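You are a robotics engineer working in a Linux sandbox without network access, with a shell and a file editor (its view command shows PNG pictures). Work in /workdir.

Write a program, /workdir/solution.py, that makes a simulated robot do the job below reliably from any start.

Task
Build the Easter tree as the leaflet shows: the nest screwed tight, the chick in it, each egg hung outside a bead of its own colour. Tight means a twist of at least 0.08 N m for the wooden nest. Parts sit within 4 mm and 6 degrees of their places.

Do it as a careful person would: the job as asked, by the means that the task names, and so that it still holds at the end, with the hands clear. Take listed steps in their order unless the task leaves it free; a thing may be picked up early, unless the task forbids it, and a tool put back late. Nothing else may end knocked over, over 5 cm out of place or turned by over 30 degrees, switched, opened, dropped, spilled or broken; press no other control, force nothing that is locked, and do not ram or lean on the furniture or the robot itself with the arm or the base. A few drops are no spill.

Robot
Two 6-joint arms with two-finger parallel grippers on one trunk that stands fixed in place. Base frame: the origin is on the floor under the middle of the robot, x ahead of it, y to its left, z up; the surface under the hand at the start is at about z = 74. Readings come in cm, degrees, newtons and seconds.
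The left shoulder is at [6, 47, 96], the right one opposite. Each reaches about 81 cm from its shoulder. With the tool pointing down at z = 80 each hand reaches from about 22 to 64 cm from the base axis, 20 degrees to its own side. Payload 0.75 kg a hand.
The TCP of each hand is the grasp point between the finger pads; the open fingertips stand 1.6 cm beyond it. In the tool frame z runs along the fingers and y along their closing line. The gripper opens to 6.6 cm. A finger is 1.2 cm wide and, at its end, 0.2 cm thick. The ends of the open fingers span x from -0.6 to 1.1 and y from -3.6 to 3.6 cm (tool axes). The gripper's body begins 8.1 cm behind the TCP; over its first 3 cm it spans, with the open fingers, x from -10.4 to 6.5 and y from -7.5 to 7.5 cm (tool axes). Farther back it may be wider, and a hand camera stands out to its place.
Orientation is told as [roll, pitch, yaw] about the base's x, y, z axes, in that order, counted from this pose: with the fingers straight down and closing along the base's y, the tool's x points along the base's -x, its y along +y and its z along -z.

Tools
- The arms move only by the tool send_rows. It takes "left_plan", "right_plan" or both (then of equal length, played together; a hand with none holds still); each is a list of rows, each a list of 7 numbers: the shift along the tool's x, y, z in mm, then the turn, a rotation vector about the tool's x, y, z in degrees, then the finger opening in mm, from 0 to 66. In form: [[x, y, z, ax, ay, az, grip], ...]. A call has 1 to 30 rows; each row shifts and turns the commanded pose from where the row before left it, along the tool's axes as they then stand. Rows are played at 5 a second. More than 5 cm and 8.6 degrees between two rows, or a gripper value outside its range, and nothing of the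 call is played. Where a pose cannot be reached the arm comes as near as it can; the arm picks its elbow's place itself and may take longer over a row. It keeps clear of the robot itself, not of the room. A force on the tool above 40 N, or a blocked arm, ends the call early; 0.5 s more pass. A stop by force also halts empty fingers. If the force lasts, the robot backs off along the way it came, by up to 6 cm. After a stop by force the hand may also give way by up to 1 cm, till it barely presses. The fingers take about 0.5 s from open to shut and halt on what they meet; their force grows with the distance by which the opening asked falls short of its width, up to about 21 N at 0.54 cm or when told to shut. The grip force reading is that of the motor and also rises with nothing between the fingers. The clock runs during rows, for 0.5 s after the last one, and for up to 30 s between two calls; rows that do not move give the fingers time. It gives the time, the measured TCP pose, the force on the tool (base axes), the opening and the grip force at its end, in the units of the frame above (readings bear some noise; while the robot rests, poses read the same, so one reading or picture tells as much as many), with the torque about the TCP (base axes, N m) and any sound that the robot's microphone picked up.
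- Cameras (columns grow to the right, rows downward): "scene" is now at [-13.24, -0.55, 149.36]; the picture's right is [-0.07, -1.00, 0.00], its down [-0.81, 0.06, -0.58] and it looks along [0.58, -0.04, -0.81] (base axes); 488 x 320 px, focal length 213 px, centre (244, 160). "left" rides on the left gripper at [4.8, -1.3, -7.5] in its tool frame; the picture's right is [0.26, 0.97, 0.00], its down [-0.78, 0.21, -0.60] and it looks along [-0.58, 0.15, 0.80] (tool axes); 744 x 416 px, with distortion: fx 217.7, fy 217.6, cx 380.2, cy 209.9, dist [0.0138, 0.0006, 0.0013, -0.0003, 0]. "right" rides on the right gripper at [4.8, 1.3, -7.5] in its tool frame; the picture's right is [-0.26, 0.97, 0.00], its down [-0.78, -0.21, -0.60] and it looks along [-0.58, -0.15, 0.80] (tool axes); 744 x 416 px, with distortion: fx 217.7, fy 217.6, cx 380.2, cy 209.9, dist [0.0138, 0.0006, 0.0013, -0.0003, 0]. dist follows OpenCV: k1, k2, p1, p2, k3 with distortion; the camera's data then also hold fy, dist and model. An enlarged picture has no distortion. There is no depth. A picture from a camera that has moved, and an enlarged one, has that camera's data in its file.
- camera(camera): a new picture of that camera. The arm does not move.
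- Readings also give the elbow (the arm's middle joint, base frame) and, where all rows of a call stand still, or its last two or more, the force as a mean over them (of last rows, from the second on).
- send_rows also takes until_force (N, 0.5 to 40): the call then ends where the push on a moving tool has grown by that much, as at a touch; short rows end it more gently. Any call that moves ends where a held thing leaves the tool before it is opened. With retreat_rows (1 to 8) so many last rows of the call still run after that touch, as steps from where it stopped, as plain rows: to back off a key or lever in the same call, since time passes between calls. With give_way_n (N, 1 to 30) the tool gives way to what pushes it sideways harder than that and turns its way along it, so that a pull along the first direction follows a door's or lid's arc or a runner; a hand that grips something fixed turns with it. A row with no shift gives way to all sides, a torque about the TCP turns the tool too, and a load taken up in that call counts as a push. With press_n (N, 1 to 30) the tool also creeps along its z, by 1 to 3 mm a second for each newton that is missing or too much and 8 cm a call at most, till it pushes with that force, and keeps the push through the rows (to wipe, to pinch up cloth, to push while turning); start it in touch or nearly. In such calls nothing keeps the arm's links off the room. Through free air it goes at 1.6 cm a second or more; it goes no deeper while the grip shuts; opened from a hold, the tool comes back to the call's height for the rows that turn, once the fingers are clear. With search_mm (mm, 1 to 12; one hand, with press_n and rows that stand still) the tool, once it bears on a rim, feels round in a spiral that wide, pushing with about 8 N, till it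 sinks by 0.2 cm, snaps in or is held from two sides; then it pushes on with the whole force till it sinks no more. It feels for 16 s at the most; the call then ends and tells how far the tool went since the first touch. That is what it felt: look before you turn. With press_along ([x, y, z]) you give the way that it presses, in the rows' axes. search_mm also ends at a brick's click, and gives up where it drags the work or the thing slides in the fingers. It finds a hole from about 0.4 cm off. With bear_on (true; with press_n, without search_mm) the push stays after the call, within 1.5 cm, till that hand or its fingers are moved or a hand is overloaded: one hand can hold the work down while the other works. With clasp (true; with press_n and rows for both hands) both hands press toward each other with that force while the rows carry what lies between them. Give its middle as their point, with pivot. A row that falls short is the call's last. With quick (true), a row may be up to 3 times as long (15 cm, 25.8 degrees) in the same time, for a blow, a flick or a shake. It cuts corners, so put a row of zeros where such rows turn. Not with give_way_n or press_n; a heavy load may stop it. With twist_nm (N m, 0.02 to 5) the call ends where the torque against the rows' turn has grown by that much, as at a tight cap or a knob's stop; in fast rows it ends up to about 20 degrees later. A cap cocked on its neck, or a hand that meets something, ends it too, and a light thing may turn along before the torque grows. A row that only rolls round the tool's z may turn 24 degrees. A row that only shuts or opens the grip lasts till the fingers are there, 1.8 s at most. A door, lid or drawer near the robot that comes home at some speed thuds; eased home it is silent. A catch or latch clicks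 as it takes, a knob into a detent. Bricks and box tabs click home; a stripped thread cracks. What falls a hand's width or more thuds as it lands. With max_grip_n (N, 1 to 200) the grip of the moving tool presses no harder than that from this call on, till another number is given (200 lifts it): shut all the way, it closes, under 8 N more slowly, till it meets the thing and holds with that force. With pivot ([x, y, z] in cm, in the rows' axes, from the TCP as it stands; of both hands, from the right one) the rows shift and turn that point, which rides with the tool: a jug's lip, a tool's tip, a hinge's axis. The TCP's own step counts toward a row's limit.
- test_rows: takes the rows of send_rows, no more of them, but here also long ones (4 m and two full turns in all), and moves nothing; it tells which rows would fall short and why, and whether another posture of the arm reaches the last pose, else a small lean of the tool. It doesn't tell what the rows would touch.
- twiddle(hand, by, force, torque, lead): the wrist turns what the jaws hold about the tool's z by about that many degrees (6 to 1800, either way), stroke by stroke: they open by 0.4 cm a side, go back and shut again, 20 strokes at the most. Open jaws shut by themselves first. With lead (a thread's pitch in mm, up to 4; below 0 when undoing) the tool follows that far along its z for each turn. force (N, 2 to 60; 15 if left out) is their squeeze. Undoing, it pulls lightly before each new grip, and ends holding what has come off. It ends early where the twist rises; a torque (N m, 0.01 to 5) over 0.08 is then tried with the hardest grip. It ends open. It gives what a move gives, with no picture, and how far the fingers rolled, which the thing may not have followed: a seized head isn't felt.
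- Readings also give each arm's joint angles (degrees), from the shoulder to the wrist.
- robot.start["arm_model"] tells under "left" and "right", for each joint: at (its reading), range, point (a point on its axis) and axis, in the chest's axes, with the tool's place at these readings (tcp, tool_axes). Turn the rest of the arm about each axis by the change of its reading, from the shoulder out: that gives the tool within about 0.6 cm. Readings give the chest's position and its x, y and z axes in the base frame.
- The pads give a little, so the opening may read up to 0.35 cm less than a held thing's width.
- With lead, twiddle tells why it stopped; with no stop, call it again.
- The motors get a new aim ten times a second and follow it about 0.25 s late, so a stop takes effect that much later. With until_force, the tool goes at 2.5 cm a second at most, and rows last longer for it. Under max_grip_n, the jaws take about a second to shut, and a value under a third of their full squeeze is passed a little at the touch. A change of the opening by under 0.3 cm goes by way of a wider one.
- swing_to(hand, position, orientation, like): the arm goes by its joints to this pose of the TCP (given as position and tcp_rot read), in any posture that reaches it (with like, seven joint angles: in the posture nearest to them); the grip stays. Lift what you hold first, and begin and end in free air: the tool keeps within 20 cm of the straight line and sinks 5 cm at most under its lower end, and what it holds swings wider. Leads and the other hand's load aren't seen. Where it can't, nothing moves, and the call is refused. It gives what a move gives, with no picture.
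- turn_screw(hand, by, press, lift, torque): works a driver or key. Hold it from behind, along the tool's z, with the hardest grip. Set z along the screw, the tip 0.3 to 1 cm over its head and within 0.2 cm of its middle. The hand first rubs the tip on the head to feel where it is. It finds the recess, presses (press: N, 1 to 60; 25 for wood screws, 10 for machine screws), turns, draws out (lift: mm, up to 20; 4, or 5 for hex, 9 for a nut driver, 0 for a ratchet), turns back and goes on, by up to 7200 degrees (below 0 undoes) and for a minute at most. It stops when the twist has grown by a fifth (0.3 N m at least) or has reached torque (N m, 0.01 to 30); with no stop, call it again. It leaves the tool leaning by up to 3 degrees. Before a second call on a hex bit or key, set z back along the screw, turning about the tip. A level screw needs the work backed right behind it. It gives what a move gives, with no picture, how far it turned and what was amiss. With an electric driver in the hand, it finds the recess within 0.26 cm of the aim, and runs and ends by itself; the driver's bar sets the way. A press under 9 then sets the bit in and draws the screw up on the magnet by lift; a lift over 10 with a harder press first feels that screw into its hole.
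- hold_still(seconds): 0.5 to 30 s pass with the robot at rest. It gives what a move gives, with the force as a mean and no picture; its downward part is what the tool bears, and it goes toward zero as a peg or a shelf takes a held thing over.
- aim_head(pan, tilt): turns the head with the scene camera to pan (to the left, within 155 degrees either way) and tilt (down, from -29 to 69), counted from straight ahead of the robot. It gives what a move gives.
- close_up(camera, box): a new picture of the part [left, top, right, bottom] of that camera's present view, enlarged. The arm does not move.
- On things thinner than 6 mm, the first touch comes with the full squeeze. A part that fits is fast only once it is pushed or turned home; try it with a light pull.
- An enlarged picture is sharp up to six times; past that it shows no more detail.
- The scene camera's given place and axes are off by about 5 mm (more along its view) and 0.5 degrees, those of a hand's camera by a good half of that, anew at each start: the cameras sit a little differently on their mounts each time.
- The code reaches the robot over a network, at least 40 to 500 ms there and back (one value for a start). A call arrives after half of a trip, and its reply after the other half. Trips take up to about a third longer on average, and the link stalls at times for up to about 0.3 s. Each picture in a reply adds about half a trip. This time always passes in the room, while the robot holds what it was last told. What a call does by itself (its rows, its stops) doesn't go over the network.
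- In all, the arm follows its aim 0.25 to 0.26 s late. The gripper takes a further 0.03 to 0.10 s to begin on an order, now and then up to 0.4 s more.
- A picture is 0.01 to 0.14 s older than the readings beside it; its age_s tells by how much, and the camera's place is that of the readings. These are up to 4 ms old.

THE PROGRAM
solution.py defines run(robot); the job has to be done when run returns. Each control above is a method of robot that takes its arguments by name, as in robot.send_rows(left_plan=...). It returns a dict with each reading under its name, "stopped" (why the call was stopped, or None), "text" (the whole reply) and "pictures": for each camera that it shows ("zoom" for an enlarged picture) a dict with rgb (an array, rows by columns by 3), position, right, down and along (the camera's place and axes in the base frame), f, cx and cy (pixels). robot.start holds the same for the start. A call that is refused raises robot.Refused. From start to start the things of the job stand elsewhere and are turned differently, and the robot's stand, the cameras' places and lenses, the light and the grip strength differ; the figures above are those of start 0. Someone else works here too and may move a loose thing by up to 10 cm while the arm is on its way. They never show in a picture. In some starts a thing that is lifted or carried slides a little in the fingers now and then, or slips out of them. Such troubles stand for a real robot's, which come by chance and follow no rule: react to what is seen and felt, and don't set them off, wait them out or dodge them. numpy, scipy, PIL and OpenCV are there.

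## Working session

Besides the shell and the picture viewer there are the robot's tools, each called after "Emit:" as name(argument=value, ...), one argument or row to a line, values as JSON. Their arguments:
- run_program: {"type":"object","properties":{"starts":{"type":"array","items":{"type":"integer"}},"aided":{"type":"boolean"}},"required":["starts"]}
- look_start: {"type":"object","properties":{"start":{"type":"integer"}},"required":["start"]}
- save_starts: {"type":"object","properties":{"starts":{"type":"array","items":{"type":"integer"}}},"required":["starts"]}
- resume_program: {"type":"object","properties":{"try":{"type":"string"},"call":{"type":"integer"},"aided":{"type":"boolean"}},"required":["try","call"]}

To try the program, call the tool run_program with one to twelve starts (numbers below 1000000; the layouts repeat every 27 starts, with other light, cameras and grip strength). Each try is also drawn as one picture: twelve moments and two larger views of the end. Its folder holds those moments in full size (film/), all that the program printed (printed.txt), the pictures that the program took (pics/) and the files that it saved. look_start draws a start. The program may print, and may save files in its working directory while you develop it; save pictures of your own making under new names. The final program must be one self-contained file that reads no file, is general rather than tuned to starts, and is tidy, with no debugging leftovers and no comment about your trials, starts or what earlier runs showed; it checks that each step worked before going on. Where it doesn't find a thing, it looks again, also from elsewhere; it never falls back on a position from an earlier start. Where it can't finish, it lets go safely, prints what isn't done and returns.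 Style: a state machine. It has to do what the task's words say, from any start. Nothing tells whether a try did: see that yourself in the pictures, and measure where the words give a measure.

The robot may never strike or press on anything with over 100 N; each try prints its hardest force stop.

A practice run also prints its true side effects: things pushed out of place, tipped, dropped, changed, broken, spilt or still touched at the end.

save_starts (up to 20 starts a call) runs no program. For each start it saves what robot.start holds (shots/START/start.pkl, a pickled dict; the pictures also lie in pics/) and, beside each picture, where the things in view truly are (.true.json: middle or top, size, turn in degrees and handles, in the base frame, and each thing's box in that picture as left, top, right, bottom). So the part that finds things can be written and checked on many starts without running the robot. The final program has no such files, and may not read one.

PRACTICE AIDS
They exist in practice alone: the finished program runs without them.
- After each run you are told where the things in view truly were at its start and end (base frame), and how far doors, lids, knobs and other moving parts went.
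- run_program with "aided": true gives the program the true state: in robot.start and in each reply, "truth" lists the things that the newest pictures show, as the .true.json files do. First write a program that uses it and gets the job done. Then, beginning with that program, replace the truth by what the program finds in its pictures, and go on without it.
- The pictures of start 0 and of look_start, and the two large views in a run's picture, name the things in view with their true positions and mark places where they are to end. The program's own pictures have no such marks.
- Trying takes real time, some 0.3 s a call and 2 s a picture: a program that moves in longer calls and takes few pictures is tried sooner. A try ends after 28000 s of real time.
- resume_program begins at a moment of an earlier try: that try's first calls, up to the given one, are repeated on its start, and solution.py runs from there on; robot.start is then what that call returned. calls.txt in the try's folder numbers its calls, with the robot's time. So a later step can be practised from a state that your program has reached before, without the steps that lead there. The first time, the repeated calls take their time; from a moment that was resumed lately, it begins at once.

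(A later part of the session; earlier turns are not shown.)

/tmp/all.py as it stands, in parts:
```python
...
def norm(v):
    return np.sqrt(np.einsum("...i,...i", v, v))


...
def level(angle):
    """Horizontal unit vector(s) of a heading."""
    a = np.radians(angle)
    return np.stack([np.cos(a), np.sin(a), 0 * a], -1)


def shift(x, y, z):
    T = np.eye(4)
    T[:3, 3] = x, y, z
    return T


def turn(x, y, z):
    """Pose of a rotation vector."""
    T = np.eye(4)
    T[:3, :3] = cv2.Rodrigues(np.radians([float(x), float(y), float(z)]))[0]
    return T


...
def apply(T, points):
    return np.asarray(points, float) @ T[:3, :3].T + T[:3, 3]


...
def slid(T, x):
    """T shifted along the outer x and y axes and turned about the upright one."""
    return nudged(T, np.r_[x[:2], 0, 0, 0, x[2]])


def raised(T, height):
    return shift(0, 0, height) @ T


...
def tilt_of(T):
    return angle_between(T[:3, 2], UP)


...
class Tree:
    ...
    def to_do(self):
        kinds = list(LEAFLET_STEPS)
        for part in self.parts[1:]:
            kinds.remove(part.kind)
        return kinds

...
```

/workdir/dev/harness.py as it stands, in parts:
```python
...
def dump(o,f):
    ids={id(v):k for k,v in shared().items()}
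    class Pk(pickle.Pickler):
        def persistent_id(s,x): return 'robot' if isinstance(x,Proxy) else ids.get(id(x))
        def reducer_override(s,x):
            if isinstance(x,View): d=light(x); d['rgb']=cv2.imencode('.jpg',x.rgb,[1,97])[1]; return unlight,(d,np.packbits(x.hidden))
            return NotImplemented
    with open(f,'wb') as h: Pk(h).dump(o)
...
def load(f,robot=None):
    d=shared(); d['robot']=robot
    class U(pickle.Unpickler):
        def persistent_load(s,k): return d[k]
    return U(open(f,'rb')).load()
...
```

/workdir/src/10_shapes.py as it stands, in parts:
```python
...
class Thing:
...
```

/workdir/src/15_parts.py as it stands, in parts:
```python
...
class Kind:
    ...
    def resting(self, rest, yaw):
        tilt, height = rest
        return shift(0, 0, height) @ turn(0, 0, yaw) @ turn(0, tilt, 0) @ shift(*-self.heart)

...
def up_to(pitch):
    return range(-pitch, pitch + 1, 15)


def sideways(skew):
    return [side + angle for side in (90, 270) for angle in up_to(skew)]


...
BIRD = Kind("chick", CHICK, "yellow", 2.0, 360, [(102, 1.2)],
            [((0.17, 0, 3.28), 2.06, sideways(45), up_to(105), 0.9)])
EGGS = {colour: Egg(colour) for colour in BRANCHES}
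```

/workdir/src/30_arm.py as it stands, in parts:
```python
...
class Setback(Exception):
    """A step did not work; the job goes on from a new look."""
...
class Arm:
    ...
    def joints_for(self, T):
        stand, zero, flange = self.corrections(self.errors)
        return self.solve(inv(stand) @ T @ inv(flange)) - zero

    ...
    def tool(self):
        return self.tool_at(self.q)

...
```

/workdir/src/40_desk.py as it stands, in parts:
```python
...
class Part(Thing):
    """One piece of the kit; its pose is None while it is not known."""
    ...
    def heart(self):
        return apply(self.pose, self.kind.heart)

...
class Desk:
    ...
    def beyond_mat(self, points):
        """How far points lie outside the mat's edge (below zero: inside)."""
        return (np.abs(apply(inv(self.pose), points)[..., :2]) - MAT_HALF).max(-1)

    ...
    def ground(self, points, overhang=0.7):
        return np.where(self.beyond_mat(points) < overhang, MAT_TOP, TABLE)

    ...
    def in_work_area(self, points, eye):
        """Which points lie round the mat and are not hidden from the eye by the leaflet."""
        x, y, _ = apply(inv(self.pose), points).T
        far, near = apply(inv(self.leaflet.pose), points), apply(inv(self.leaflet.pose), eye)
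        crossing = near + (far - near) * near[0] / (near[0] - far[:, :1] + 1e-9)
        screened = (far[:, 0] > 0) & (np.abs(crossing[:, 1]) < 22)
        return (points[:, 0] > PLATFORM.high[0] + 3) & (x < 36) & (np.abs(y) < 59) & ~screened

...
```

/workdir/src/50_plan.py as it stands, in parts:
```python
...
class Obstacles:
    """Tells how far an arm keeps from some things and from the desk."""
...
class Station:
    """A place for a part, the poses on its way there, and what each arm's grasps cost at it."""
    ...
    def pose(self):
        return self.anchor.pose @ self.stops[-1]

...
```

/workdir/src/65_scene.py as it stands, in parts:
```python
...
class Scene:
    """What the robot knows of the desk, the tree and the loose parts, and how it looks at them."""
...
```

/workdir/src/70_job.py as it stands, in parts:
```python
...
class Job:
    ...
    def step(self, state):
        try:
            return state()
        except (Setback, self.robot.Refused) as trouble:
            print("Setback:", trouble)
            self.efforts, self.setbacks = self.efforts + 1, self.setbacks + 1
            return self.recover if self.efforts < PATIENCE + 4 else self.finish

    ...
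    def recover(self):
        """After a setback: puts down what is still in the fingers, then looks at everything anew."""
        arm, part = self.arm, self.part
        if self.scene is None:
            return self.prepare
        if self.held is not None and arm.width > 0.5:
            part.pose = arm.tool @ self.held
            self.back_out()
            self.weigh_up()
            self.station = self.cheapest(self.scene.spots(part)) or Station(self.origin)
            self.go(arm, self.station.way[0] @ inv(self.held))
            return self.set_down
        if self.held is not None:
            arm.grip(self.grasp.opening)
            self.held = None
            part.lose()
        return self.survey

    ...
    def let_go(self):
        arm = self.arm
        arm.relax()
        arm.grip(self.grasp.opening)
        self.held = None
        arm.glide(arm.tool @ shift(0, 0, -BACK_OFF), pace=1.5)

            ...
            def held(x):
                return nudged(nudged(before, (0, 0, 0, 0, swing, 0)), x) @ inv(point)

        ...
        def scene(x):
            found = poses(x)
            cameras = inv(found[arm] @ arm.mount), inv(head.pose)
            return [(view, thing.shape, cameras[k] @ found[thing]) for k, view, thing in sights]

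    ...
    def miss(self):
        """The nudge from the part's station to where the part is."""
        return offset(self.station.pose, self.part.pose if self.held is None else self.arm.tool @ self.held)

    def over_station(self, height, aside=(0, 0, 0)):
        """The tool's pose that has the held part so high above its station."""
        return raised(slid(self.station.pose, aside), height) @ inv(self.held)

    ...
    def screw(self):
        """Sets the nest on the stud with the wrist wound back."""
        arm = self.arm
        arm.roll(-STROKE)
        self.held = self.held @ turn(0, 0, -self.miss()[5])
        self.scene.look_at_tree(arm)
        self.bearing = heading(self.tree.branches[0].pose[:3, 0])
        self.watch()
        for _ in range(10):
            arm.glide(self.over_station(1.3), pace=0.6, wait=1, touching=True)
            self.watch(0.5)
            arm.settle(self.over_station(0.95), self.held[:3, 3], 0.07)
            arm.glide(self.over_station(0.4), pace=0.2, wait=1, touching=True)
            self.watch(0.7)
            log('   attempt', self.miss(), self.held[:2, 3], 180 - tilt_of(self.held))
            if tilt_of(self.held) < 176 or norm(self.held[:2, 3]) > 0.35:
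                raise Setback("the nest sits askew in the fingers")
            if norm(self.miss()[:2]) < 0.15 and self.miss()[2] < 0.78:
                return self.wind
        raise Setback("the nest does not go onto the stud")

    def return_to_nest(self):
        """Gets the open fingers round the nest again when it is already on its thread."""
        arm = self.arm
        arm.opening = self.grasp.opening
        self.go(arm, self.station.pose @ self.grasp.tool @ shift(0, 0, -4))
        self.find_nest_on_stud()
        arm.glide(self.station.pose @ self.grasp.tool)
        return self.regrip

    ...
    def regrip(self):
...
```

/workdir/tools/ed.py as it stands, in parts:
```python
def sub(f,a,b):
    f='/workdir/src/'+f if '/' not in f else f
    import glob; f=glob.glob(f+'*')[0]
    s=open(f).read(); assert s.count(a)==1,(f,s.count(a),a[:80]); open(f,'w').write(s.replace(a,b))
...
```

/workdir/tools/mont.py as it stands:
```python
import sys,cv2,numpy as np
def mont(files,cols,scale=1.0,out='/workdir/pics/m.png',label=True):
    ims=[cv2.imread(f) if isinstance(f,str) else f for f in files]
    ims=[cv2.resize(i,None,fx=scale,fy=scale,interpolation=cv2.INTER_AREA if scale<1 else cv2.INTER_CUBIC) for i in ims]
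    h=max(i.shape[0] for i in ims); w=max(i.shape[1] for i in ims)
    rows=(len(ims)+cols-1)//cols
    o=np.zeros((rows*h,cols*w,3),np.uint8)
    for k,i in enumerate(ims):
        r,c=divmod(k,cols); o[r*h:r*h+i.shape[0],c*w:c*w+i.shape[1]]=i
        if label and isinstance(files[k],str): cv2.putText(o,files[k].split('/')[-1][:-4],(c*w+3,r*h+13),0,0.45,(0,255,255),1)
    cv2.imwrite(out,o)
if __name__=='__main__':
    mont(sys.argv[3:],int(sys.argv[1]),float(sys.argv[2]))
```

```bash
cd /workdir
cat src/30_arm.py; cat dev/offline.py; grep -n "def pinches" -A14 src/40_desk.py
```

```text
# ---------------------------------------------------------------- one arm


class Setback(Exception):
    """A step did not work; the job goes on from a new look."""


def spin(axis, angles):
    """Rotation matrices about the y or z axis."""
    c, s = np.cos(np.radians(angles)), np.sin(np.radians(angles))
    i, j, k = (2, 0, 1) if axis == "y" else (0, 1, 2)
    R = np.zeros(np.shape(angles) + (3, 3))
    R[..., i, i], R[..., j, j], R[..., i, j], R[..., j, i], R[..., k, k] = c, c, -s, s, 1
    return R


class Arm:
    """Kinematics, calibration and motion of an arm with soft joints."""

    UPPER, FORE, TOOL, CRANK = 30.585, 30.0, 20.0, 11.227
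    LIMITS = np.array([[-80, 110], [-60, 69.5], [30, 160], [-125, 125], [16, 120], [-168, 168]])
    SAG = np.array([0, 0.6, 0.41, 0.73, 0.48, 0])
    STICK = np.array([0.08, 0.09, 0.1, 0.09, 0.19, 0.2])
    STICK_PER_LOAD = np.array([0, 0.36, 0.3, 0.17, 0.12, 0])
    PLAY = np.array([0.17, 0.17, 0.2, 0.3, 0.3, 0.3])

    def __init__(self, robot, side):
        self.robot, self.side = robot, side
        self.sign = 1 if side == "right" else -1
        start = robot.start
        self.shoulder = np.round(np.add(start["chest position"], start["arm_model"][side]["point"][1]), 1)
        self.errors, self.slack, self.sights = np.zeros(14), np.eye(4), 0
        self.error_spread = np.diag(np.array([0.6] * 3 + [0.3] * 3 + [2.0] * 6 + [0.3] * 2) ** 2)
        self.read(start)
        self.eye = View(start["pictures"][side])
        self.mount = inv(self.chain(self.q)[1]) @ self.eye.pose
        self.opening = min(self.width, 6.6)
        self.aim = self.q - self.SAG * self.load(self.q)
        self.rest = np.array([-12, -24, 108, 0, 96, 0.0])

    def read(self, reply):
        T = shift(*reply[self.side + "_position"])
        angles = reply[self.side + "_tcp_rot"]
        T[:3, :3] = Rotation.from_euler("xyz", angles, degrees=True).as_matrix() * [-1, 1, -1]
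        self.q = self.solve(T)
        self.width = reply[self.side + "_grip_width"]
        self.force = np.array(reply[self.side + "_contact_force"])
        self.twist = -T[:3, 2] @ reply[self.side + "_torque"]

    # kinematics

    def chain(self, q):
        """Elbow and tool pose of the ideal arm."""
        q = np.moveaxis(np.asarray(q, float), -1, 0)
        waist = spin("z", self.sign * q[0])
        elbow = self.shoulder + self.UPPER * (waist @ spin("y", q[1] + self.CRANK))[..., 2]
        fore = waist @ spin("y", q[1] + q[2])
        R = fore @ spin("z", self.sign * q[3]) @ spin("y", q[4]) @ spin("z", self.sign * q[5])
        T = np.zeros(R.shape[:-2] + (4, 4))
        T[..., :3, :3], T[..., 3, 3] = R, 1
        T[..., :3, 3] = elbow + self.FORE * fore[..., 2] + self.TOOL * R[..., 2]
        return elbow, T

    def solve(self, T):
        """Joint angles of the ideal arm; stretched straight where the pose is too far."""
        x, y, z = np.moveaxis(T[..., :3, 3] - self.TOOL * T[..., :3, 2] - self.shoulder, -1, 0)
        a, b = self.UPPER, self.FORE
        bend = np.arccos(np.clip((x * x + y * y + z * z - a * a - b * b) / (2 * a * b), -1, 1))
        upper = np.arctan2(np.hypot(x, y), z) - np.arctan2(b * np.sin(bend), a + b * np.cos(bend))
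        waist, upper, bend = np.degrees([np.arctan2(y, x), upper, bend])
        W = np.swapaxes(spin("z", waist) @ spin("y", upper + bend), -1, -2) @ T[..., :3, :3]
        roll, pitch, twist = np.degrees([np.arctan2(W[..., 1, 2], W[..., 0, 2]),
                                         np.arccos(np.clip(W[..., 2, 2], -1, 1)),
                                         np.arctan2(W[..., 2, 1], -W[..., 2, 0])])
        return np.stack([self.sign * waist, upper - self.CRANK, bend + self.CRANK,
                         self.sign * roll, pitch, self.sign * twist], -1)

    def corrections(self, errors):
        stand = shift(*self.shoulder) @ motion(errors[:6]) @ shift(*-self.shoulder)
        return self.slack @ stand, errors[6:12], turn(*errors[12:], 0)

    def tool_at(self, q, errors=None):
        stand, zero, flange = self.corrections(self.errors if errors is None else errors)
        return stand @ self.chain(q + zero)[1] @ flange

    def joints_for(self, T):
        stand, zero, flange = self.corrections(self.errors)
        return self.solve(inv(stand) @ T @ inv(flange)) - zero

    def room(self, q):
        """How far the joints are from the limits that keep the arm handy."""
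        return np.minimum(q - self.LIMITS[:, 0], self.LIMITS[:, 1] - q).min(-1)

    @property
    def tool(self):
        return self.tool_at(self.q)

    def calibrate(self, seen, information):
        """Learns from a picture that shows where the tool truly is."""
        self.slack, self.sights = np.eye(4), self.sights + 1
        slopes = np.stack([offset(self.tool, self.tool_at(self.q, self.errors + 0.01 * e)) / 0.01
                           for e in np.eye(len(self.errors))], 1)
        noise = np.linalg.inv(information + 1e-4 * np.eye(6)) + np.diag(self.PLAY ** 2)
        spread = self.error_spread
        gain = spread @ slopes.T @ np.linalg.inv(slopes @ spread @ slopes.T + noise)
        self.errors = self.errors + gain @ offset(self.tool, seen)
        self.error_spread = spread - gain @ slopes @ spread
        self.pin(seen)

    def pin(self, seen):
        """Takes the tool to be where it was seen, for the moves nearby."""
        self.slack = seen @ inv(self.tool) @ self.slack

    # motion

    def load(self, q):
        """The weight that each joint bears, in its own measure."""
        heights = self.chain(np.vstack([q, q + 0.01 * np.eye(6)]))[1][:, 2, 2]
        hand = (heights[0] - heights[1:]) / np.radians(0.01)
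        upper, fore = np.sin(np.radians([q[1] + self.CRANK, q[1] + q[2]]))
        return np.array([0, 1.4 * upper + fore + 0.2 * hand[1], fore + 0.2 * hand[2], hand[3], hand[4], 0])

    def stick(self, load):
        return self.STICK + self.STICK_PER_LOAD * np.abs(load)

    def send(self, rows, touching=False, **options):
        """Plays rows and keeps track of the commanded pose, which no reading tells."""
        for first in range(0, len(rows), 30):
            plan = [[float(x) for x in (*row, 10 * self.opening)] for row in rows[first:first + 30]]
            reply = self.robot.send_rows(**{self.side + "_plan": plan}, **options)
            self.read(reply)
            if reply["stopped"] or "out of reach" in reply["text"]:
                self.aim = self.q - self.SAG * self.load(self.q)
            if reply["stopped"]:
                if not touching:
                    raise Setback(f"the {self.side} arm was stopped: {reply['stopped']}")
                return reply
        if not touching:
            load = self.load(self.q)
            rest, band = self.q - self.SAG * load, self.stick(load)
            self.aim = np.clip(self.aim, rest - band, rest + band)
        return reply

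    def follow(self, path, pace, wait=0, touching=False, **options):
        """Goes through joint angles at so many cm a row, aiming off for sag and friction."""
        corners = np.vstack([self.q, path])
        dense = np.vstack([corners[:1]] + [np.linspace(a, b, int(np.abs(b - a).max()) + 2)[1:]
                                           for a, b in zip(corners, corners[1:])])
        poses = self.chain(dense)[1]
        turns = Rotation.from_matrix(poses[1:, :3, :3] @ np.swapaxes(poses[:-1, :3, :3], 1, 2)).magnitude()
        effort = np.max([norm(np.diff(poses[:, :3, 3], axis=0)) / pace,
                         np.degrees(turns) / min(7.0, 5 * pace), np.abs(np.diff(dense, axis=0)).max(1) / 10], 0)
        progress = np.r_[0, np.cumsum(effort + 1e-9)]
        ramp = 2 if pace < 2 else 4
        count = int(progress[-1] + ramp - 0.1)
        strides = np.minimum(np.minimum(np.arange(count), np.arange(count)[::-1]) + 0.9, ramp)
        stations = np.cumsum(strides) / strides.sum() * progress[-1]
        last = self.q
        lag = self.aim + self.SAG * self.load(last) - last
        rows = []
        for q in np.stack([np.interp(stations, progress, column) for column in dense.T], 1):
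            load = self.load(q)
            band = self.stick(load)
            lag = np.clip(np.clip(lag, -band, band) + 10 * band * (q - last), -band, band)
            aim = q - self.SAG * load + lag
            for part in self.in_rows(self.aim, aim):
                rows.append(np.r_[10 * part[:3, 3], rotvec(part)])
            last, self.aim = q, aim
        self.send(rows + [np.zeros(6)] * wait, touching, **options)
        short = offset(self.chain(self.q)[1], poses[-1])
        if norm(short[:3]) > 0.8 and not touching: log('   short', short, self.q, self.q - dense[-1], self.force)
        if not touching and (norm(short[:3]) > 2.5 or norm(short[3:]) > 6):
            raise Setback(f"the {self.side} arm fell short")

    def in_rows(self, a, b):
        step = inv(self.chain(a)[1]) @ self.chain(b)[1]
        if norm(step[:3, 3]) < 4.9 and norm(rotvec(step)) < 8.5:
            return [step]
        return self.in_rows(a, (a + b) / 2) + self.in_rows((a + b) / 2, b)

    def line(self, *poses):
        """Joint angles along straight lines through tool poses."""
        stations = []
        for a, b in zip(poses, poses[1:]):
            way = offset(a, b)
            count = int(max(norm(way[:3]), norm(way[3:]) / 4)) + 1
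            stations += [nudged(a, way * (k + 1) / count) for k in range(count)]
        return self.joints_for(np.array(stations))

    def glide(self, *poses, pace=1.5, **options):
        path = self.line(self.tool, *poses)
        if self.room(path).min() < min(-6, self.room(self.q) - 1):
            raise Setback(f"the {self.side} arm does not reach")
        return self.follow(path, pace, **options)

    def settle(self, T, point=(0, 0, 1), within=0.08):
        """Glides to a pose and corrects till a point of the tool frame is in place."""
        for _ in range(4):
            self.glide(T, wait=1)
            if norm(apply(self.tool, point) - apply(T, point)) < within and norm(offset(self.tool, T)[3:]) < 0.7:
                break

    def roll(self, to, stride=20, **options):
        """Turns the last joint alone."""
        by = to - self.aim[5]
        count = int(abs(by) / stride) + 1
        self.aim = np.r_[self.aim[:5], to]
        return self.send([[0, 0, 0, 0, 0, self.sign * by / count]] * count + [np.zeros(6)], touching=True, **options)

    def relax(self):
        """Takes the command back to where the tool is, so that it pushes on nothing."""
        aim = self.q - self.SAG * self.load(self.q)
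        rows = [np.r_[10 * part[:3, 3], rotvec(part)] for part in self.in_rows(self.aim, aim)]
        self.aim = aim
        self.send(rows, touching=True)

    def grip(self, opening, force=200, **options):
        self.opening = float(np.clip(opening, 0, 6.6))
        return self.send([np.zeros(6)], touching=True, max_grip_n=force, **options)

    # pictures

    def camera(self):
        self.eye.pose = self.tool @ self.mount
        return self.eye

    def fingers(self):
        return [Thing(fingers_shape(self.width, sections), self.tool) for sections in (2, 3, 4)]

    def body(self):
        elbow, tool = self.chain(self.q)[0], self.tool
        forearm = Shape([Rod(elbow, apply(tool, -self.TOOL * UP), 5)], step=2)
        return [*self.fingers(), Thing(HAND, tool), Thing(forearm, np.eye(4))]

    def picture(self, points=None, border=1.0):
        """A picture of the hand's camera, enlarged on some points, without the fingers."""
        view = close_up(self.robot, self.side, self.camera(), points, border)
        return view.behind(self.fingers(), int(view.f / 150) + 2)

    def calibrate_camera(self):
        """Finds how the camera sits on its mount from where it sees the fingertips."""
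        shots = []
        for opening in (6.6, 2.0, 4.2):
            self.grip(opening)
            self.send([np.zeros(6)])
            tips = apply(self.tool, grid([0], (-4.5, 4.5), (-1, 2)))
            shots.append((close_up(self.robot, self.side, self.camera(), tips), fingers_shape(self.width)))
        fit = Fit.best(lambda x: [(*shot, inv(nudged(self.mount, x))) for shot in shots],
                       [0.25, 0.25, 0.35, 0.35, 0.35, 0.35], 0.35)
        if fit.support < 0.45:
            raise Setback(f"the {self.side} camera does not show the fingers")
        self.mount = nudged(self.mount, fit.x)


# run states offline from a checkpoint until the first robot call
import sys,os; sys.path.insert(0,'/workdir/dev')
import harness,glob
from harness import *
def ck(name):
    f=sorted(glob.glob('/workdir/runs/'+name.replace('/','/ck/')+'*'))
    f=[x for x in f if os.path.getsize(x)>0]
    for x in f[::-1]:
        try: return load(x)
        except Exception as e: pass
19:    def pinches(self):
20-        """Makeshift grasps across the part as it lies, from any side."""
21-        skin, middle = apply(self.pose, self.shape.skin), apply(self.pose, self.shape.core.mean(0))
22-        grasps = []
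23-        for azimuth, pitch in itertools.product(range(0, 360, 10), (-52, -45, -25, 0, 25, 45, 52)):
24-            points = apply(inv(Grasp(middle, 0, azimuth, pitch, 0.85).tool), skin)
25-            across = points[(np.abs(points[:, 0] - 0.3) < 0.85 - points[:, 2] / 4) & (points[:, 2] < 1.6), 1]
26-            if len(across) and np.ptp(across) < 5:
27-                point = middle + (across.min() + across.max()) / 2 * level(azimuth)
28-                grasp = Grasp(point, np.ceil(2 * np.ptp(across)) / 2, azimuth, pitch, 0.85, np.ptp(across))
29-                grasp.tool, grasp.point, grasp.firm = inv(self.pose) @ grasp.tool, apply(inv(self.pose), point), False
30-                grasps.append(grasp)
31-        return grasps
32-
33-
```

```bash
cd /workdir && cat src/40_desk.py; sed -n 1,40p dev/lib.py
```

```text
# ---------------------------------------------------------------- the desk and what lies on it


class Part(Thing):
    """One piece of the kit; its pose is None while it is not known."""

    def __init__(self, kind, pose=None):
        super().__init__(kind.shape, pose)
        self.kind, self.support, self.merit = kind, 0.0, 0.0
        self.last_seen = None

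    @property
    def heart(self):
        return apply(self.pose, self.kind.heart)

    def lose(self):
        self.last_seen, self.pose = self.last_seen if self.pose is None else self.heart, None

    def pinches(self):
        """Makeshift grasps across the part as it lies, from any side."""
        skin, middle = apply(self.pose, self.shape.skin), apply(self.pose, self.shape.core.mean(0))
        grasps = []
        for azimuth, pitch in itertools.product(range(0, 360, 10), (-52, -45, -25, 0, 25, 45, 52)):
            points = apply(inv(Grasp(middle, 0, azimuth, pitch, 0.85).tool), skin)
            across = points[(np.abs(points[:, 0] - 0.3) < 0.85 - points[:, 2] / 4) & (points[:, 2] < 1.6), 1]
            if len(across) and np.ptp(across) < 5:
                point = middle + (across.min() + across.max()) / 2 * level(azimuth)
                grasp = Grasp(point, np.ceil(2 * np.ptp(across)) / 2, azimuth, pitch, 0.85, np.ptp(across))
                grasp.tool, grasp.point, grasp.firm = inv(self.pose) @ grasp.tool, apply(inv(self.pose), point), False
                grasps.append(grasp)
        return grasps


class Desk:
    """The mat, the racks and the leaflet, as found in a picture of the scene camera."""

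    def __init__(self, view, base):
        self.base = base
        self.mirages = []  # sightings that a closer look did not bear out
        mask = cv2.morphologyEx(view.coloured("mat").astype(np.uint8), cv2.MORPH_OPEN, np.ones((7, 7)))
        outlines = [view.on_plane(outline[:, 0], MAT_TOP)[:, :2].astype(np.float32)
                    for outline in cv2.findContours(mask, cv2.RETR_EXTERNAL, cv2.CHAIN_APPROX_SIMPLE)[0]]
        boxes = [cv2.minAreaRect(outline) for outline in outlines if cv2.contourArea(outline) > 1000]
        if not boxes:
            raise Setback("the mat is not in view")
        middle, _, yaw = min(boxes, key=lambda box: norm(np.sort(box[1]) - 2 * MAT_HALF))
        guess = shift(*middle, MAT_TOP) @ turn(0, 0, wrap(yaw, 90))

        def poses(x):
            return view.pose @ motion(x[:6]), slid(guess, x[6:])

        def scene(x):
            camera, mat = poses(x)
            return [(view, shape, inv(camera) @ mat) for shape in (MAT, RACKS)]

        fit = Fit(scene, [0.4, 0.4, 0.7, 0.4, 0.4, 0.4, 5, 5, 5], 1.4)
        if fit.support < 0.45:
            raise Setback("the mat does not show clearly")
        view.pose, self.pose = poses(fit.x)
        self.mat, self.racks = Thing(MAT, self.pose), Thing(RACKS, self.pose)
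        self.leaflet = Thing(LEAFLET, self.find_leaflet(view))

    def find_leaflet(self, view):
        shifts = grid(np.arange(-3, 4, 0.3), np.arange(-8, 8, 0.3), [0])
        poses = [self.pose @ shift(21.5, 0, TABLE - MAT_TOP) @ turn(0, 0, yaw) @ turn(0, 26, 0)
                 for yaw in np.arange(-15, 15, 0.7)]
        scores = np.array([view.slide(LEAFLET, T, shifts, 3) for T in poses])
        which, where = np.unravel_index(scores.argmax(), scores.shape)
        return shift(*shifts[where]) @ poses[which]

    def beyond_mat(self, points):
        """How far points lie outside the mat's edge (below zero: inside)."""
        return (np.abs(apply(inv(self.pose), points)[..., :2]) - MAT_HALF).max(-1)

    def beside_racks(self, points):
        flat = apply(inv(self.pose), points) * [1, 1, 0] + 0.65 * UP
        return np.min([rack.distance(flat) for rack in RACKS.solids], 0)

    def ground(self, points, overhang=0.7):
        return np.where(self.beyond_mat(points) < overhang, MAT_TOP, TABLE)

    def beside_base(self, points):
        return norm(points[..., :2] - self.base.pose[:2, 3]) - 7

    def in_work_area(self, points, eye):
        """Which points lie round the mat and are not hidden from the eye by the leaflet."""
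        x, y, _ = apply(inv(self.pose), points).T
        far, near = apply(inv(self.leaflet.pose), points), apply(inv(self.leaflet.pose), eye)
        crossing = near + (far - near) * near[0] / (near[0] - far[:, :1] + 1e-9)
        screened = (far[:, 0] > 0) & (np.abs(crossing[:, 1]) < 22)
        return (points[:, 0] > PLATFORM.high[0] + 3) & (x < 36) & (np.abs(y) < 59) & ~screened

    def refine(self, view, part, reach=0.5, thorough=True, give=0.03):
        """Fits a resting part to a picture, starting from its pose and, if thorough, from turns of it."""
        kind = part.kind
        skin = apply(part.pose, kind.shape.skin)
        beyond = self.beyond_mat(skin)
        uneven = beyond.min() < 1.3 and beyond.max() > -0.5 or self.beside_racks(skin).min() < 0.2
        uneven = kind is not FOOT and (uneven or self.beside_base(skin).min() < 0.2)
        lying = 30 < tilt_of(part.pose) < 150
        lean = 10 if uneven else 6 if lying else 0.5
        spread = [1, 1, 0.3 if uneven else give, lean, lean, 15 if lying else 0.01, 25]

        def attempt(guess):
            def pose(x):
                return nudged(guess, x[:6]) @ turn(0, 0, x[6]) @ shift(*-kind.heart)

            fit = Fit(lambda x: [(view, kind.shape, inv(view.pose) @ pose(x))], spread, reach)
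            spots = view.project(apply(pose(fit.x), fit.points)) / view.scale(guess[:3, 3]) / kind.shape.step
            crowding = np.maximum(np.sum(norm(spots[:, None] - spots) < 1.5, 1) / 3, 1)
            merit = 1.4 * kind.shape.step * np.sum((fit.hits - 0.3) / crowding)
            if merit >= part.merit:
                part.pose, part.support, part.merit = pose(fit.x), fit.support, merit

        part.merit = -np.inf
        attempt(part.pose @ shift(*kind.heart))
        if thorough and not isinstance(kind, Branch) and part.support > 0.2:
            first = part.pose @ shift(*kind.heart)
            for way in level(np.arange(0, 360 if uneven and not lying else 0, 90)):
                attempt(nudged(first, np.r_[0, 0, 0, 18 * way]))
            for roll in range(0, 180 if lying and isinstance(kind, Egg) else 0, 30):
                attempt(first @ turn(180, 0, 0) @ turn(0, 0, roll))
            first = part.pose @ shift(*kind.heart)
            for roll in range(30, 0 if kind is BOWL else kind.period, 30):
                attempt(first @ turn(0, 0, roll))
            attempt(part.pose @ shift(*kind.heart))
        return part

    def guesses(self, view, kind, count, where):
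        """The likeliest resting poses of a kind of part in the free pixels of a picture."""
        mask = view.coloured(kind.colour) & ~view.hidden
        eye = view.pose[:3, 3]
        spots = apply(self.pose, grid(np.arange(-30, 36, 0.35), np.arange(-59, 59, 0.35), [0]))
        spots = spots[where(spots)]
        spots[:, 2] = self.ground(spots) + (0 if kind is FOOT else FOOT.rise * (self.beside_base(spots) < -0.4))
        scale = view.f / norm(view.on_plane(view.size / 2, MAT_TOP) - eye)
        cell = max(2, int(round(0.28 * scale)))
        likely = cv2.blur(mask.astype(np.float32), (int(2.4 * scale),) * 2) > 0.45
        if kind.colour == "wood":
            busy = [cv2.blur(np.maximum(one, 0), (13, 13)) for one in view.responses(cell)]
            busy = cv2.dilate(np.sort(busy, 0)[:5].sum(0), np.ones((int(5 * kind.heart[2] - 4),) * 2))
            likely &= cv2.resize(busy, tuple(view.size)) > 0.04
        found = []
        for rest in kind.rests:
            hearts = spots + rest[1] * UP
            pixels = view.project(hearts)
            chosen = spots[view.shows(pixels) & view.lookup(likely, pixels) & self.in_work_area(hearts, eye)]
            if not len(chosen):
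                continue
            groups = cKDTree(thinned(chosen[::7], 0.12 * norm(eye - chosen[0]))).query(chosen)[1]
            step = 2.5 if isinstance(kind, Branch) else 360 if kind in (BOWL, FOOT) else 12 if rest[0] else 30
            for near in (chosen[groups == group] for group in np.unique(groups)):
                for yaw in np.arange(0, 360 if rest[0] else kind.period, step):
                    T, middle = kind.resting(rest, yaw), near.mean(0)
                    score = view.slide(kind.shape, shift(*middle) @ T, near - middle, cell)
                    top = np.argsort(-score)[:30]
                    inside = view.project(apply(T, kind.shape.core) + near[top, None])
                    score = (score[top] + (0.1 if rest[0] else 0.14)) * view.lookup(mask, inside).mean(1)
                    found += [(score[k], shift(*near[top[k]]) @ T) for k in np.argsort(-score)[:6]]
        parts = []
        for _, T in sorted(found, key=lambda item: -item[0]):
            part = Part(kind, T)
            near = [other for other in parts
                    if norm(part.heart - other.heart) < 4 and abs(tilt_of(T) - tilt_of(other.pose)) < 30]
            if len(near) < 3 and all(norm(part.heart - other.heart) > 1.5 or
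                                     angle_between(T[:3, 2], other.pose[:3, 2]) > 40 for other in near):
                parts.append(part)
                if len(parts) == count:
                    break
        return parts

    def find(self, view, missing, known, where=lambda spots: spots[:, 0] > 0):
        """Gives poses to as many of the missing parts as a picture shows."""
        for colour in dict.fromkeys(part.kind.colour for part in missing):
            wanted = [part for part in missing if part.kind.colour == colour]
            mask = view.coloured(colour)
            covers = [thing for thing in known if thing is not self.base or colour == "green"]
            free = view.behind(covers)
            blank = free.behind([self.racks] if colour == "wood" else [])
            kinds = dict.fromkeys(part.kind for part in wanted)
            options = [self.refine(free, guess) for kind in kinds
                       for guess in self.guesses(blank, kind, 4 + 4 * len(wanted), where)]
            options += [self.refine(free, Part(kind, option.pose)) for option in options for kind in kinds
                        if option.merit > 7 and kind.resembles(option.kind)]
            for option in options:
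                option.merit += 1.5 * (tilt_of(option.pose) < 30)
                option.merit *= 0.6 ** sum(mirage.kind is option.kind and norm(mirage.heart - option.heart) < 1.5
                                           and angle_between(mirage.pose[:3, 2], option.pose[:3, 2]) < 30
                                           for mirage in self.mirages)
                if isinstance(option.kind, Trunk) and option.merit > 2:
                    option.merit -= 0.5 * blank.clutter(option)
            taken = view.silhouette(covers)
            for option in sorted(options, key=lambda option: -option.merit):
                part = next((part for part in wanted if part.kind is option.kind and part.pose is None), None)
                cover = view.silhouette([option])
                if part and option.merit > 2 and mask[cover].mean() > 0.33 and taken[cover].mean() < 0.5:
                    part.pose, part.support, part.merit = option.pose, option.support, option.merit
                    taken |= cover
                    known = known + [part]


# exec all src parts in one namespace + dev helpers
import glob as _g, pickle, sys, time, json, os
for _f in sorted(_g.glob('/workdir/src/*.py')):
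    exec(compile(open(_f).read(),_f,'exec'))
np.set_printoptions(precision=2,suppress=True,linewidth=900)
sys.path.insert(0,'/workdir/tools')
from mont import mont
def draw(view,items,scale=1,crop=None,col=(0,0,255)):
    im=cv2.resize(view.rgb[:,:,::-1].copy(),None,fx=scale,fy=scale,interpolation=cv2.INTER_CUBIC)
    allp=[]
    for sh,T in items:
        p,px,n=view.trace(sh,inv(view.pose)@T); allp.append(px)
        for u in px: cv2.circle(im,tuple(np.round(((u+.5)*scale-.5)*16).astype(int)),int(10*max(1,scale)),col,-1,cv2.LINE_AA,4)
    if crop:
        px=np.vstack(allp); c=((px.min(0)+px.max(0))/2*scale) if len(px) else view.size/2*scale
        im=cv2.getRectSubPix(im,(crop,crop),(int(c[0])+.5,int(c[1])+.5))
    return im
def truths(D):
    seen={}
    for l in D['truth']:
        for t in l:
            if any(k in t['name'] for k in ('egg','trunk','branch','chick','nest')) and not any(norm(np.subtract(t['centre'],c))<1 for c in seen): seen[tuple(t['centre'])]=t
    return list(seen.values())
```

```bash
cd /workdir && grep -n "chick" runs/034_start15/log.txt | cut -c1-260 | head -8; grep -i -h "chick" runs/034_start15/printed.txt | head -3; python3 - <<'E'
import json,glob
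for s in range(27):
    for f in glob.glob(f'/workdir/shots/{s}/pics/*scene*.true.json'):
        d=json.load(open(f))
        L=d if isinstance(d,list) else d.get('things',d)
        for t in L:
            if isinstance(t,dict) and 'chick' in t.get('name',''): print(s,t.get('centre'),t.get('size'))
E
```

```text
6:38    find longest branch [36.  6.] t2 m50; long branch [ 38. -27.] t0 m40; short branch [58.  6.] t0 m28; shortest branch [ 44. -27.] t0 m27; chick [72. 20.] t102 m8; pink egg [ 41. -44.] t0 m13; pink egg [ 72. -49.] t94 m10; blue egg [ 58. -46.] t0 m12; bl
409:684 APPROACH t=1170 cpu=108 left chick at [72. 20.] t102 w3.0 p-45 tool h-10 t45 -> set_down [55. 23.] t102 tool h-70 t45
411:688    fit locate chick sup 0.50 [-0.02 -0.04 -0.06 -0.31 -1.65 -0.7 ]
412:688    fit locate chick sup 0.52 [ 0.13 -0.02 -0.05  0.06 -0.05  0.43]
414:690    fit locate chick sup 0.59 [-0.25  0.1   0.16 -1.1   0.43 -2.47]
428:711 APPROACH t=1212 cpu=113 left chick at [55. 21.] t102 w3.0 p25 tool h-70 t24 -> set_down [42. 17.] t102 tool h-130 t24
430:714    fit locate chick sup 0.53 [-0.08 -0.15  0.04  1.19 -0.21  1.33]
431:714    fit locate chick sup 0.53 [ 0.   -0.    0.01 -0.07  0.31  0.07]
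1 [55.5, 18.1, 76.8] [2.8, 3.2, 4.3]
3 [31.5, 10.8, 76.8] [2.8, 3.2, 4.3]
6 [49.9, -2.3, 76.8] [2.8, 3.2, 4.3]
7 [52.9, 35.4, 76.2] [2.8, 3.2, 4.3]
10 [46.7, 14.3, 76.8] [2.8, 3.2, 4.3]
14 [51.3, 6.5, 76.8] [2.8, 3.2, 4.3]
15 [71.7, 20.4, 75.2] [2.8, 3.2, 4.3]
17 [60.3, 26.3, 76.8] [2.8, 3.2, 4.3]
19 [38.2, 26.0, 76.8] [2.8, 3.2, 4.3]
22 [35.5, 12.6, 76.8] [2.8, 3.2, 4.3]
```

```bash
cd /workdir && python3 tools/mont.py 4 0.6 $(ls runs/034_start15/ov/*locate.jpg | awk -F/ '$4>"0684"' | head -8) && echo ok
```

```text
ok
```

View /workdir/pics/m.png

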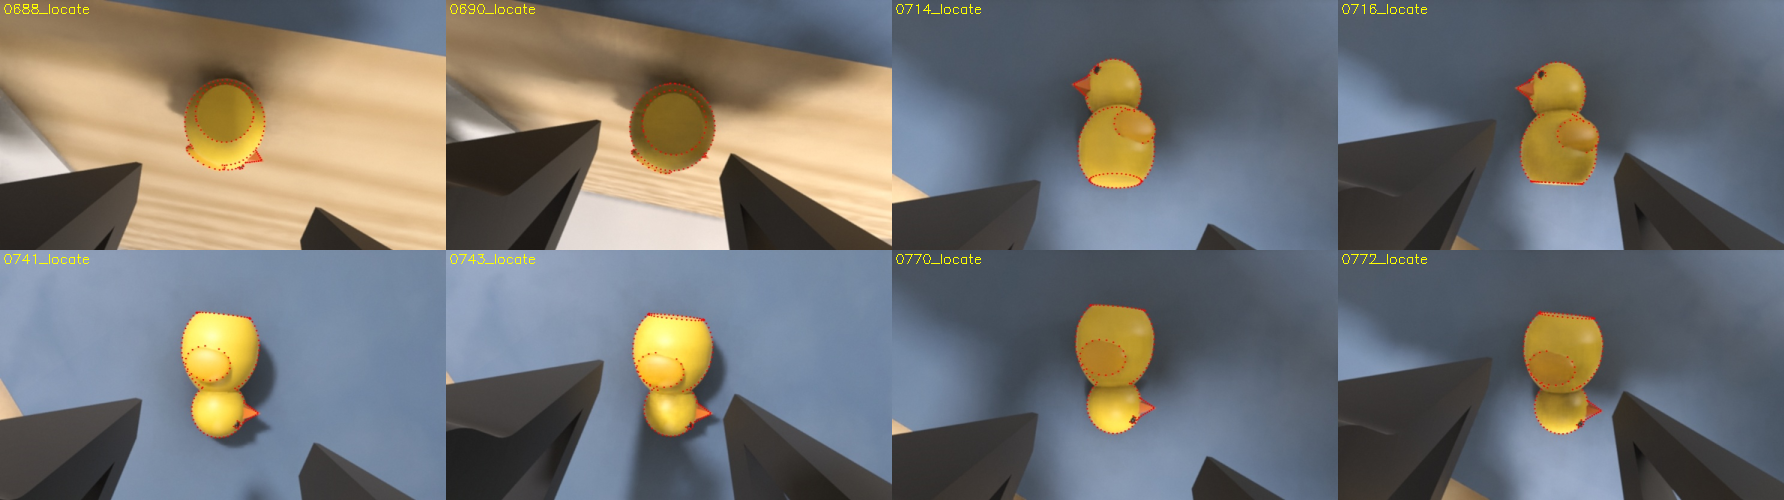

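```bash
cd /workdir && cat tools/ed.py | head -30 && python3 - <<'E'
import sys; sys.path.insert(0,'tools')
from ed import *
sub('15','''            [((0.17, 0, 3.28), 2.06, sideways(45), up_to(105), 0.9)])''','''            [((0.17, 0, 3.28), 2.06, sideways(45), up_to(105), 0.9),
             (1.3 * UP, 2.8, [side - 90 for side in sideways(30)], up_to(120), 0.85, 0.5)])''')
sub('70','''            if tilt_of(self.held) < 176 or norm(self.held[:2, 3]) > 0.35:
                raise Setback("the nest sits askew in the fingers")
            if norm(self.miss()[:2]) < 0.15 and self.miss()[2] < 0.78:
                return self.wind
''','''            if self.on_thread():
                self.strokes = 1
                return self.wind if tilt_of(self.held) > 177 and norm(self.held[:2, 3]) < 0.2 else self.regrip
''')
sub('70','''    def return_to_nest(self):''','''    def on_thread(self):
        """Whether the nest has caught the stud, so that lifting it would pull the stack apart."""
        return self.station.action == "screw" and norm(self.miss()[:2]) < 0.3 and self.miss()[2] < 0.77

    def return_to_nest(self):''')
sub('70','''        if self.held is not None and arm.width > 0.5:
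            part.pose = arm.tool @ self.held
''','''        if self.held is not None and self.on_thread():
            part.pose, self.strokes = arm.tool @ self.held, self.strokes + 1
            self.let_go()
        if self.held is not None and arm.width > 0.5:
            part.pose = arm.tool @ self.held
''')
E
cat > dev/t_sim.py <<'E'
# ideal execution of the state machine from first-survey checkpoints, with random troubles: finds planning dead ends
import sys; sys.path.insert(0,'/workdir/dev')
from offline import *
import re, multiprocessing as mp
def first_ck(layout):
    for d in sorted(glob.glob('/workdir/runs/0*_start*'))[::-1]:
        n,s=re.findall(r'(\d+)_start(\d+)',d)[0]
        f=sorted(glob.glob(d+'/ck/00*_choose'))
        if int(s)%27==layout and int(n)>=29 and f: return f[0]
OUT=[]
def fake():
    lib.log=lambda *a:None; lib.print=lambda *a:OUT.append('!! '+' '.join(map(str,a)))
    def follow(s,path,*a,**k): s.q=np.array(path[-1]); s.aim=s.q
    Arm.follow=follow; Arm.relax=lambda s:None
    def grip(s,o,*a,**k): s.opening=o; s.width=o if o else W.job.grasp.width-.1
    Arm.grip=grip
    def roll(s,to,*a,**k): s.q=np.r_[s.q[:5],to]; s.aim=s.q; s.twist=1; return dict(stopped='x')
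    Arm.roll=roll
    Scene.orient=lambda *a,**k:True; Scene.look_at_tree=lambda *a:None
    def survey(s):
        for p in s.loose: p.pose=W.true[p]
    Scene.survey=survey
    def locate(s,arm,part,*a,**k):
        p=Part(part.kind,W.true.get(part,part.pose)); p.support=float(norm(p.heart-part.heart)<2); return p
    Scene.locate=locate
    def weigh(s,*a):
        if s.arm.width<.5 and s.held is not None: raise Setback('slipped out')
        if s.held is not None: s.part.pose=s.arm.tool@s.held
        return 1.0
    Job.weigh_up=weigh; Job.gauge=weigh
class W: pass
def free_pose(job,part,about,far,rng,tumble):
    d=job.scene.desk; k=part.kind
    others=[Thing(p.shape,W.true[p]) for p in job.scene.loose if p is not part and W.true.get(p) is not None]+job.tree.parts
    ob=Obstacles(d,others)
    for _ in range(300):
        pt=np.r_[about[:2]+rng.uniform(2,far)*level(rng.uniform(0,360))[:2],0]; pt[2]=d.ground(pt)
        if tumble: T=shift(*pt)@k.resting(k.rests[rng.integers(len(k.rests)) if k is BOWL else -1],rng.uniform(0,360))@turn(0,0,rng.uniform(0,360))
        else: T=shift(*(pt-np.r_[about[:2],d.ground(about)]))@W.true[part]; T=raised(T,pt[2]-apply(T,k.shape.skin)[:,2].min())
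        if ob.gap(T[None],k.balls)[0]>.1 and d.in_work_area(pt[None],job.scene.head.pose[:3,3])[0] and d.beyond_mat(pt)<4: return T
    return W.true[part]
def sim(a):
    layout,seed=a; rng=np.random.default_rng(seed*100+layout); OUT.clear(); t0=time.process_time()
    job=load(first_ck(layout))[0]; W.job=job
    class R: Refused=KeyError; hold_still=staticmethod(lambda **k:0)
    job.robot=R
    for k,v in NEW.items(): job.__dict__.setdefault(k,copy.copy(v))
    for p in job.scene.loose: p.__dict__.setdefault('last_seen',None)
    W.true={p:p.pose for p in job.scene.loose}
    for p in job.scene.loose:
        if p.pose is None: p.pose=W.true[p]=free_pose(job,p,job.scene.desk.pose[:3,3],30,rng,True)
    st=job.choose; n=0; end='?'; worst=0
    while st:
        name=st.__name__
        if name in('search','finish') or n>60:
            end='ok' if not job.tree.to_do else 'DEAD %s %s'%(name,job.tree.to_do[0].name)
            if job.tree.to_do:
                job.scene.survey(); job.robot=None; dump((job,name),f'/workdir/data/dead_{layout}_{seed}.pkl')
            break
        if name=='approach':
            n+=1; OUT.append('%s %s %s t%d %s> %s %s t%d'%(job.arm.side,job.part.kind.name,job.part.heart[:2].round(),tilt_of(job.part.pose),'' if job.grasp.firm else 'PINCH',job.station.action,job.station.pose[:2,3].round(),tilt_of(job.station.pose)))
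            if seed and job.part in W.true and rng.random()<.04:
                W.true[job.part]=free_pose(job,job.part,job.part.heart,10,rng,False); OUT.append('  (moved)')
        if name in('seat','screw','nestle','hang','set_down','carry') and seed and rng.random()<.025:
            W.true[job.part]=free_pose(job,job.part,job.arm.tool[:3,3],14,rng,True); job.arm.width=0; OUT.append('  (dropped)')
        if name=='slide' and seed: job.station=Station(slid(job.station.pose,rng.normal(size=3)*[.4,.4,2]),action='slide')
        t=time.process_time(); nxt=job.step(st); worst=max(worst,time.process_time()-t)
        if name=='set_down' and job.held is None: W.true[job.part]=slid(job.station.pose,rng.normal(size=3)*[.3,.3,3])
        st=nxt
    open(f'/workdir/data/sim_{layout}_{seed}.txt','w').write('\n'.join(OUT)+'\n')
    odd=[o[12:] for o in OUT if o.startswith('!! Setback') and 'slipped' not in o and 'not where' not in o]
    return '%d/%d %s moves %d cpu %.0f worst %.0f %s'%(layout,seed,end,n,time.process_time()-t0,worst,odd[:3] or '')
NEW={}
if __name__=='__main__':
    fake()
    L=range(27) if sys.argv[1]=='all' else eval('['+sys.argv[1]+']')
    with mp.Pool(2) as p:
        for r in p.imap(sim,[(l,s) for s in eval('['+sys.argv[2]+']') for l in L]): sys.stdout.write(r+'\n'); sys.stdout.flush()
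E
OMP_NUM_THREADS=1 timeout 550 python3 dev/t_sim.py 15,19,26,0 0; cat data/sim_19_0.txt | tail -22 | head -16
```

```text
def sub(f,a,b):
    f='/workdir/src/'+f if '/' not in f else f
    import glob; f=glob.glob(f+'*')[0]
    s=open(f).read(); assert s.count(a)==1,(f,s.count(a),a[:80]); open(f,'w').write(s.replace(a,b))
def between(f,a,b,new):
    f='/workdir/src/'+f if '/' not in f else f
    import glob; f=glob.glob(f+'*')[0]
    s=open(f).read(); assert s.count(a)==1,(f,s.count(a),a[:80]); i=s.index(a); j=s.index(b,i+1) if b else len(s); open(f,'w').write(s[:i]+new+s[j:])
15/0 DEAD finish nest moves 28 cpu 37 worst 6 ['the nest does not sit in its place', 'the nest does not sit in its place', 'the nest does not sit in its place']
19/0 DEAD finish nest moves 27 cpu 33 worst 6 ['the nest does not sit in its place', 'the nest does not sit in its place', 'the nest does not sit in its place']
26/0 DEAD finish nest moves 36 cpu 34 worst 4 ['the nest does not sit in its place', 'the nest does not sit in its place']
0/0 DEAD finish nest moves 24 cpu 21 worst 4 ['the nest does not sit in its place', 'the nest does not sit in its place', 'the nest does not sit in its place']
right nest [36.  0.] t0 > screw [ 43. -14.] t0
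!! Setback: the nest does not sit in its place
right nest [36.  0.] t0 > screw [ 43. -14.] t0
!! Setback: the nest does not sit in its place
right nest [36.  0.] t0 > screw [ 43. -14.] t0
!! Setback: the nest does not sit in its place
right nest [36.  0.] t0 > screw [ 43. -14.] t0
!! Setback: the nest does not sit in its place
right nest [36.  0.] t0 > screw [ 43. -14.] t0
!! Setback: the nest does not sit in its place
right nest [36.  0.] t0 > screw [ 43. -14.] t0
!! Setback: the nest does not sit in its place
right nest [36.  0.] t0 > screw [ 43. -14.] t0
!! Setback: the nest does not sit in its place
right nest [36.  0.] t0 > screw [ 43. -14.] t0
!! Setback: the nest does not sit in its place
```

```bash
cd /workdir && python3 - <<'E'
import sys; sys.path.insert(0,'tools')
from ed import *
sub('/workdir/dev/t_sim.py',"        t=time.process_time(); nxt","        if name=='untwist': job.arm.q=job.arm.joints_for(job.over_station(0))\n        t=time.process_time(); nxt")
E
OMP_NUM_THREADS=1 OPENBLAS_NUM_THREADS=1 timeout 570 python3 dev/t_sim.py all 0
```

```text
0/0 DEAD finish nest moves 24 cpu 25 worst 7 ['the nest does not sit in its place', 'the nest does not sit in its place', 'the nest does not sit in its place']
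1/0 DEAD finish nest moves 22 cpu 22 worst 7 ['the nest does not sit in its place', 'the nest does not sit in its place', 'the nest does not sit in its place']
2/0 DEAD finish nest moves 25 cpu 29 worst 4 ['the nest does not sit in its place', 'the nest does not sit in its place', 'the nest does not sit in its place']
3/0 DEAD finish nest moves 23 cpu 22 worst 4 ['the nest does not sit in its place', 'the nest does not sit in its place', 'the nest does not sit in its place']
4/0 DEAD search long trunk piece moves 1 cpu 5 worst 4 
5/0 DEAD finish nest moves 27 cpu 37 worst 5 ['the nest does not sit in its place', 'the nest does not sit in its place', 'the nest does not sit in its place']
6/0 DEAD finish nest moves 25 cpu 26 worst 4 ['the nest does not sit in its place', 'the nest does not sit in its place', 'the nest does not sit in its place']
7/0 DEAD finish nest moves 27 cpu 22 worst 4 ['the nest does not sit in its place', 'the nest does not sit in its place', 'the nest does not sit in its place']
8/0 DEAD search short trunk piece moves 6 cpu 8 worst 4 
9/0 DEAD search short trunk piece moves 5 cpu 9 worst 4 
10/0 DEAD finish nest moves 24 cpu 26 worst 4 ['the nest does not sit in its place', 'the nest does not sit in its place', 'the nest does not sit in its place']
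11/0 DEAD finish nest moves 24 cpu 25 worst 4 ['the nest does not sit in its place', 'the nest does not sit in its place', 'the nest does not sit in its place']
12/0 DEAD finish nest moves 26 cpu 30 worst 4 ['the nest does not sit in its place', 'the nest does not sit in its place', 'the nest does not sit in its place']
13/0 DEAD finish nest moves 23 cpu 22 worst 4 ['the nest does not sit in its place', 'the nest does not sit in its place', 'the nest does not sit in its place']
14/0 DEAD finish nest moves 25 cpu 28 worst 4 ['the nest does not sit in its place', 'the nest does not sit in its place', 'the nest does not sit in its place']
15/0 DEAD finish nest moves 28 cpu 33 worst 5 ['the nest does not sit in its place', 'the nest does not sit in its place', 'the nest does not sit in its place']
16/0 DEAD finish nest moves 25 cpu 24 worst 4 ['the nest does not sit in its place', 'the nest does not sit in its place', 'the nest does not sit in its place']multiprocessing.pool.RemoteTraceback: 
"""
Traceback (most recent call last):
  File "/workdir/dev/t_sim.py", line 44, in sim
    job=load(first_ck(layout))[0]; W.job=job
        ~~~~^^^^^^^^^^^^^^^^^^
  File "/workdir/dev/harness.py", line 40, in load
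    return U(open(f,'rb')).load()
             ~~~~^^^^^^^^
TypeError: expected str, bytes or os.PathLike object, not NoneType
"""

The above exception was the direct cause of the following exception:

Traceback (most recent call last):
  File "/workdir/dev/t_sim.py", line 79, in <module>
    for r in p.imap(sim,[(l,s) for s in eval('['+sys.argv[2]+']') for l in L]): sys.stdout.write(r+'\n'); sys.stdout.flush()
             ~~~~~~^^^^^^^^^^^^^^^^^^^^^^^^^^^^^^^^^^^^^^^^^^^^^^^^^^^^^^^^^^^
TypeError: expected str, bytes or os.PathLike object, not NoneType
```

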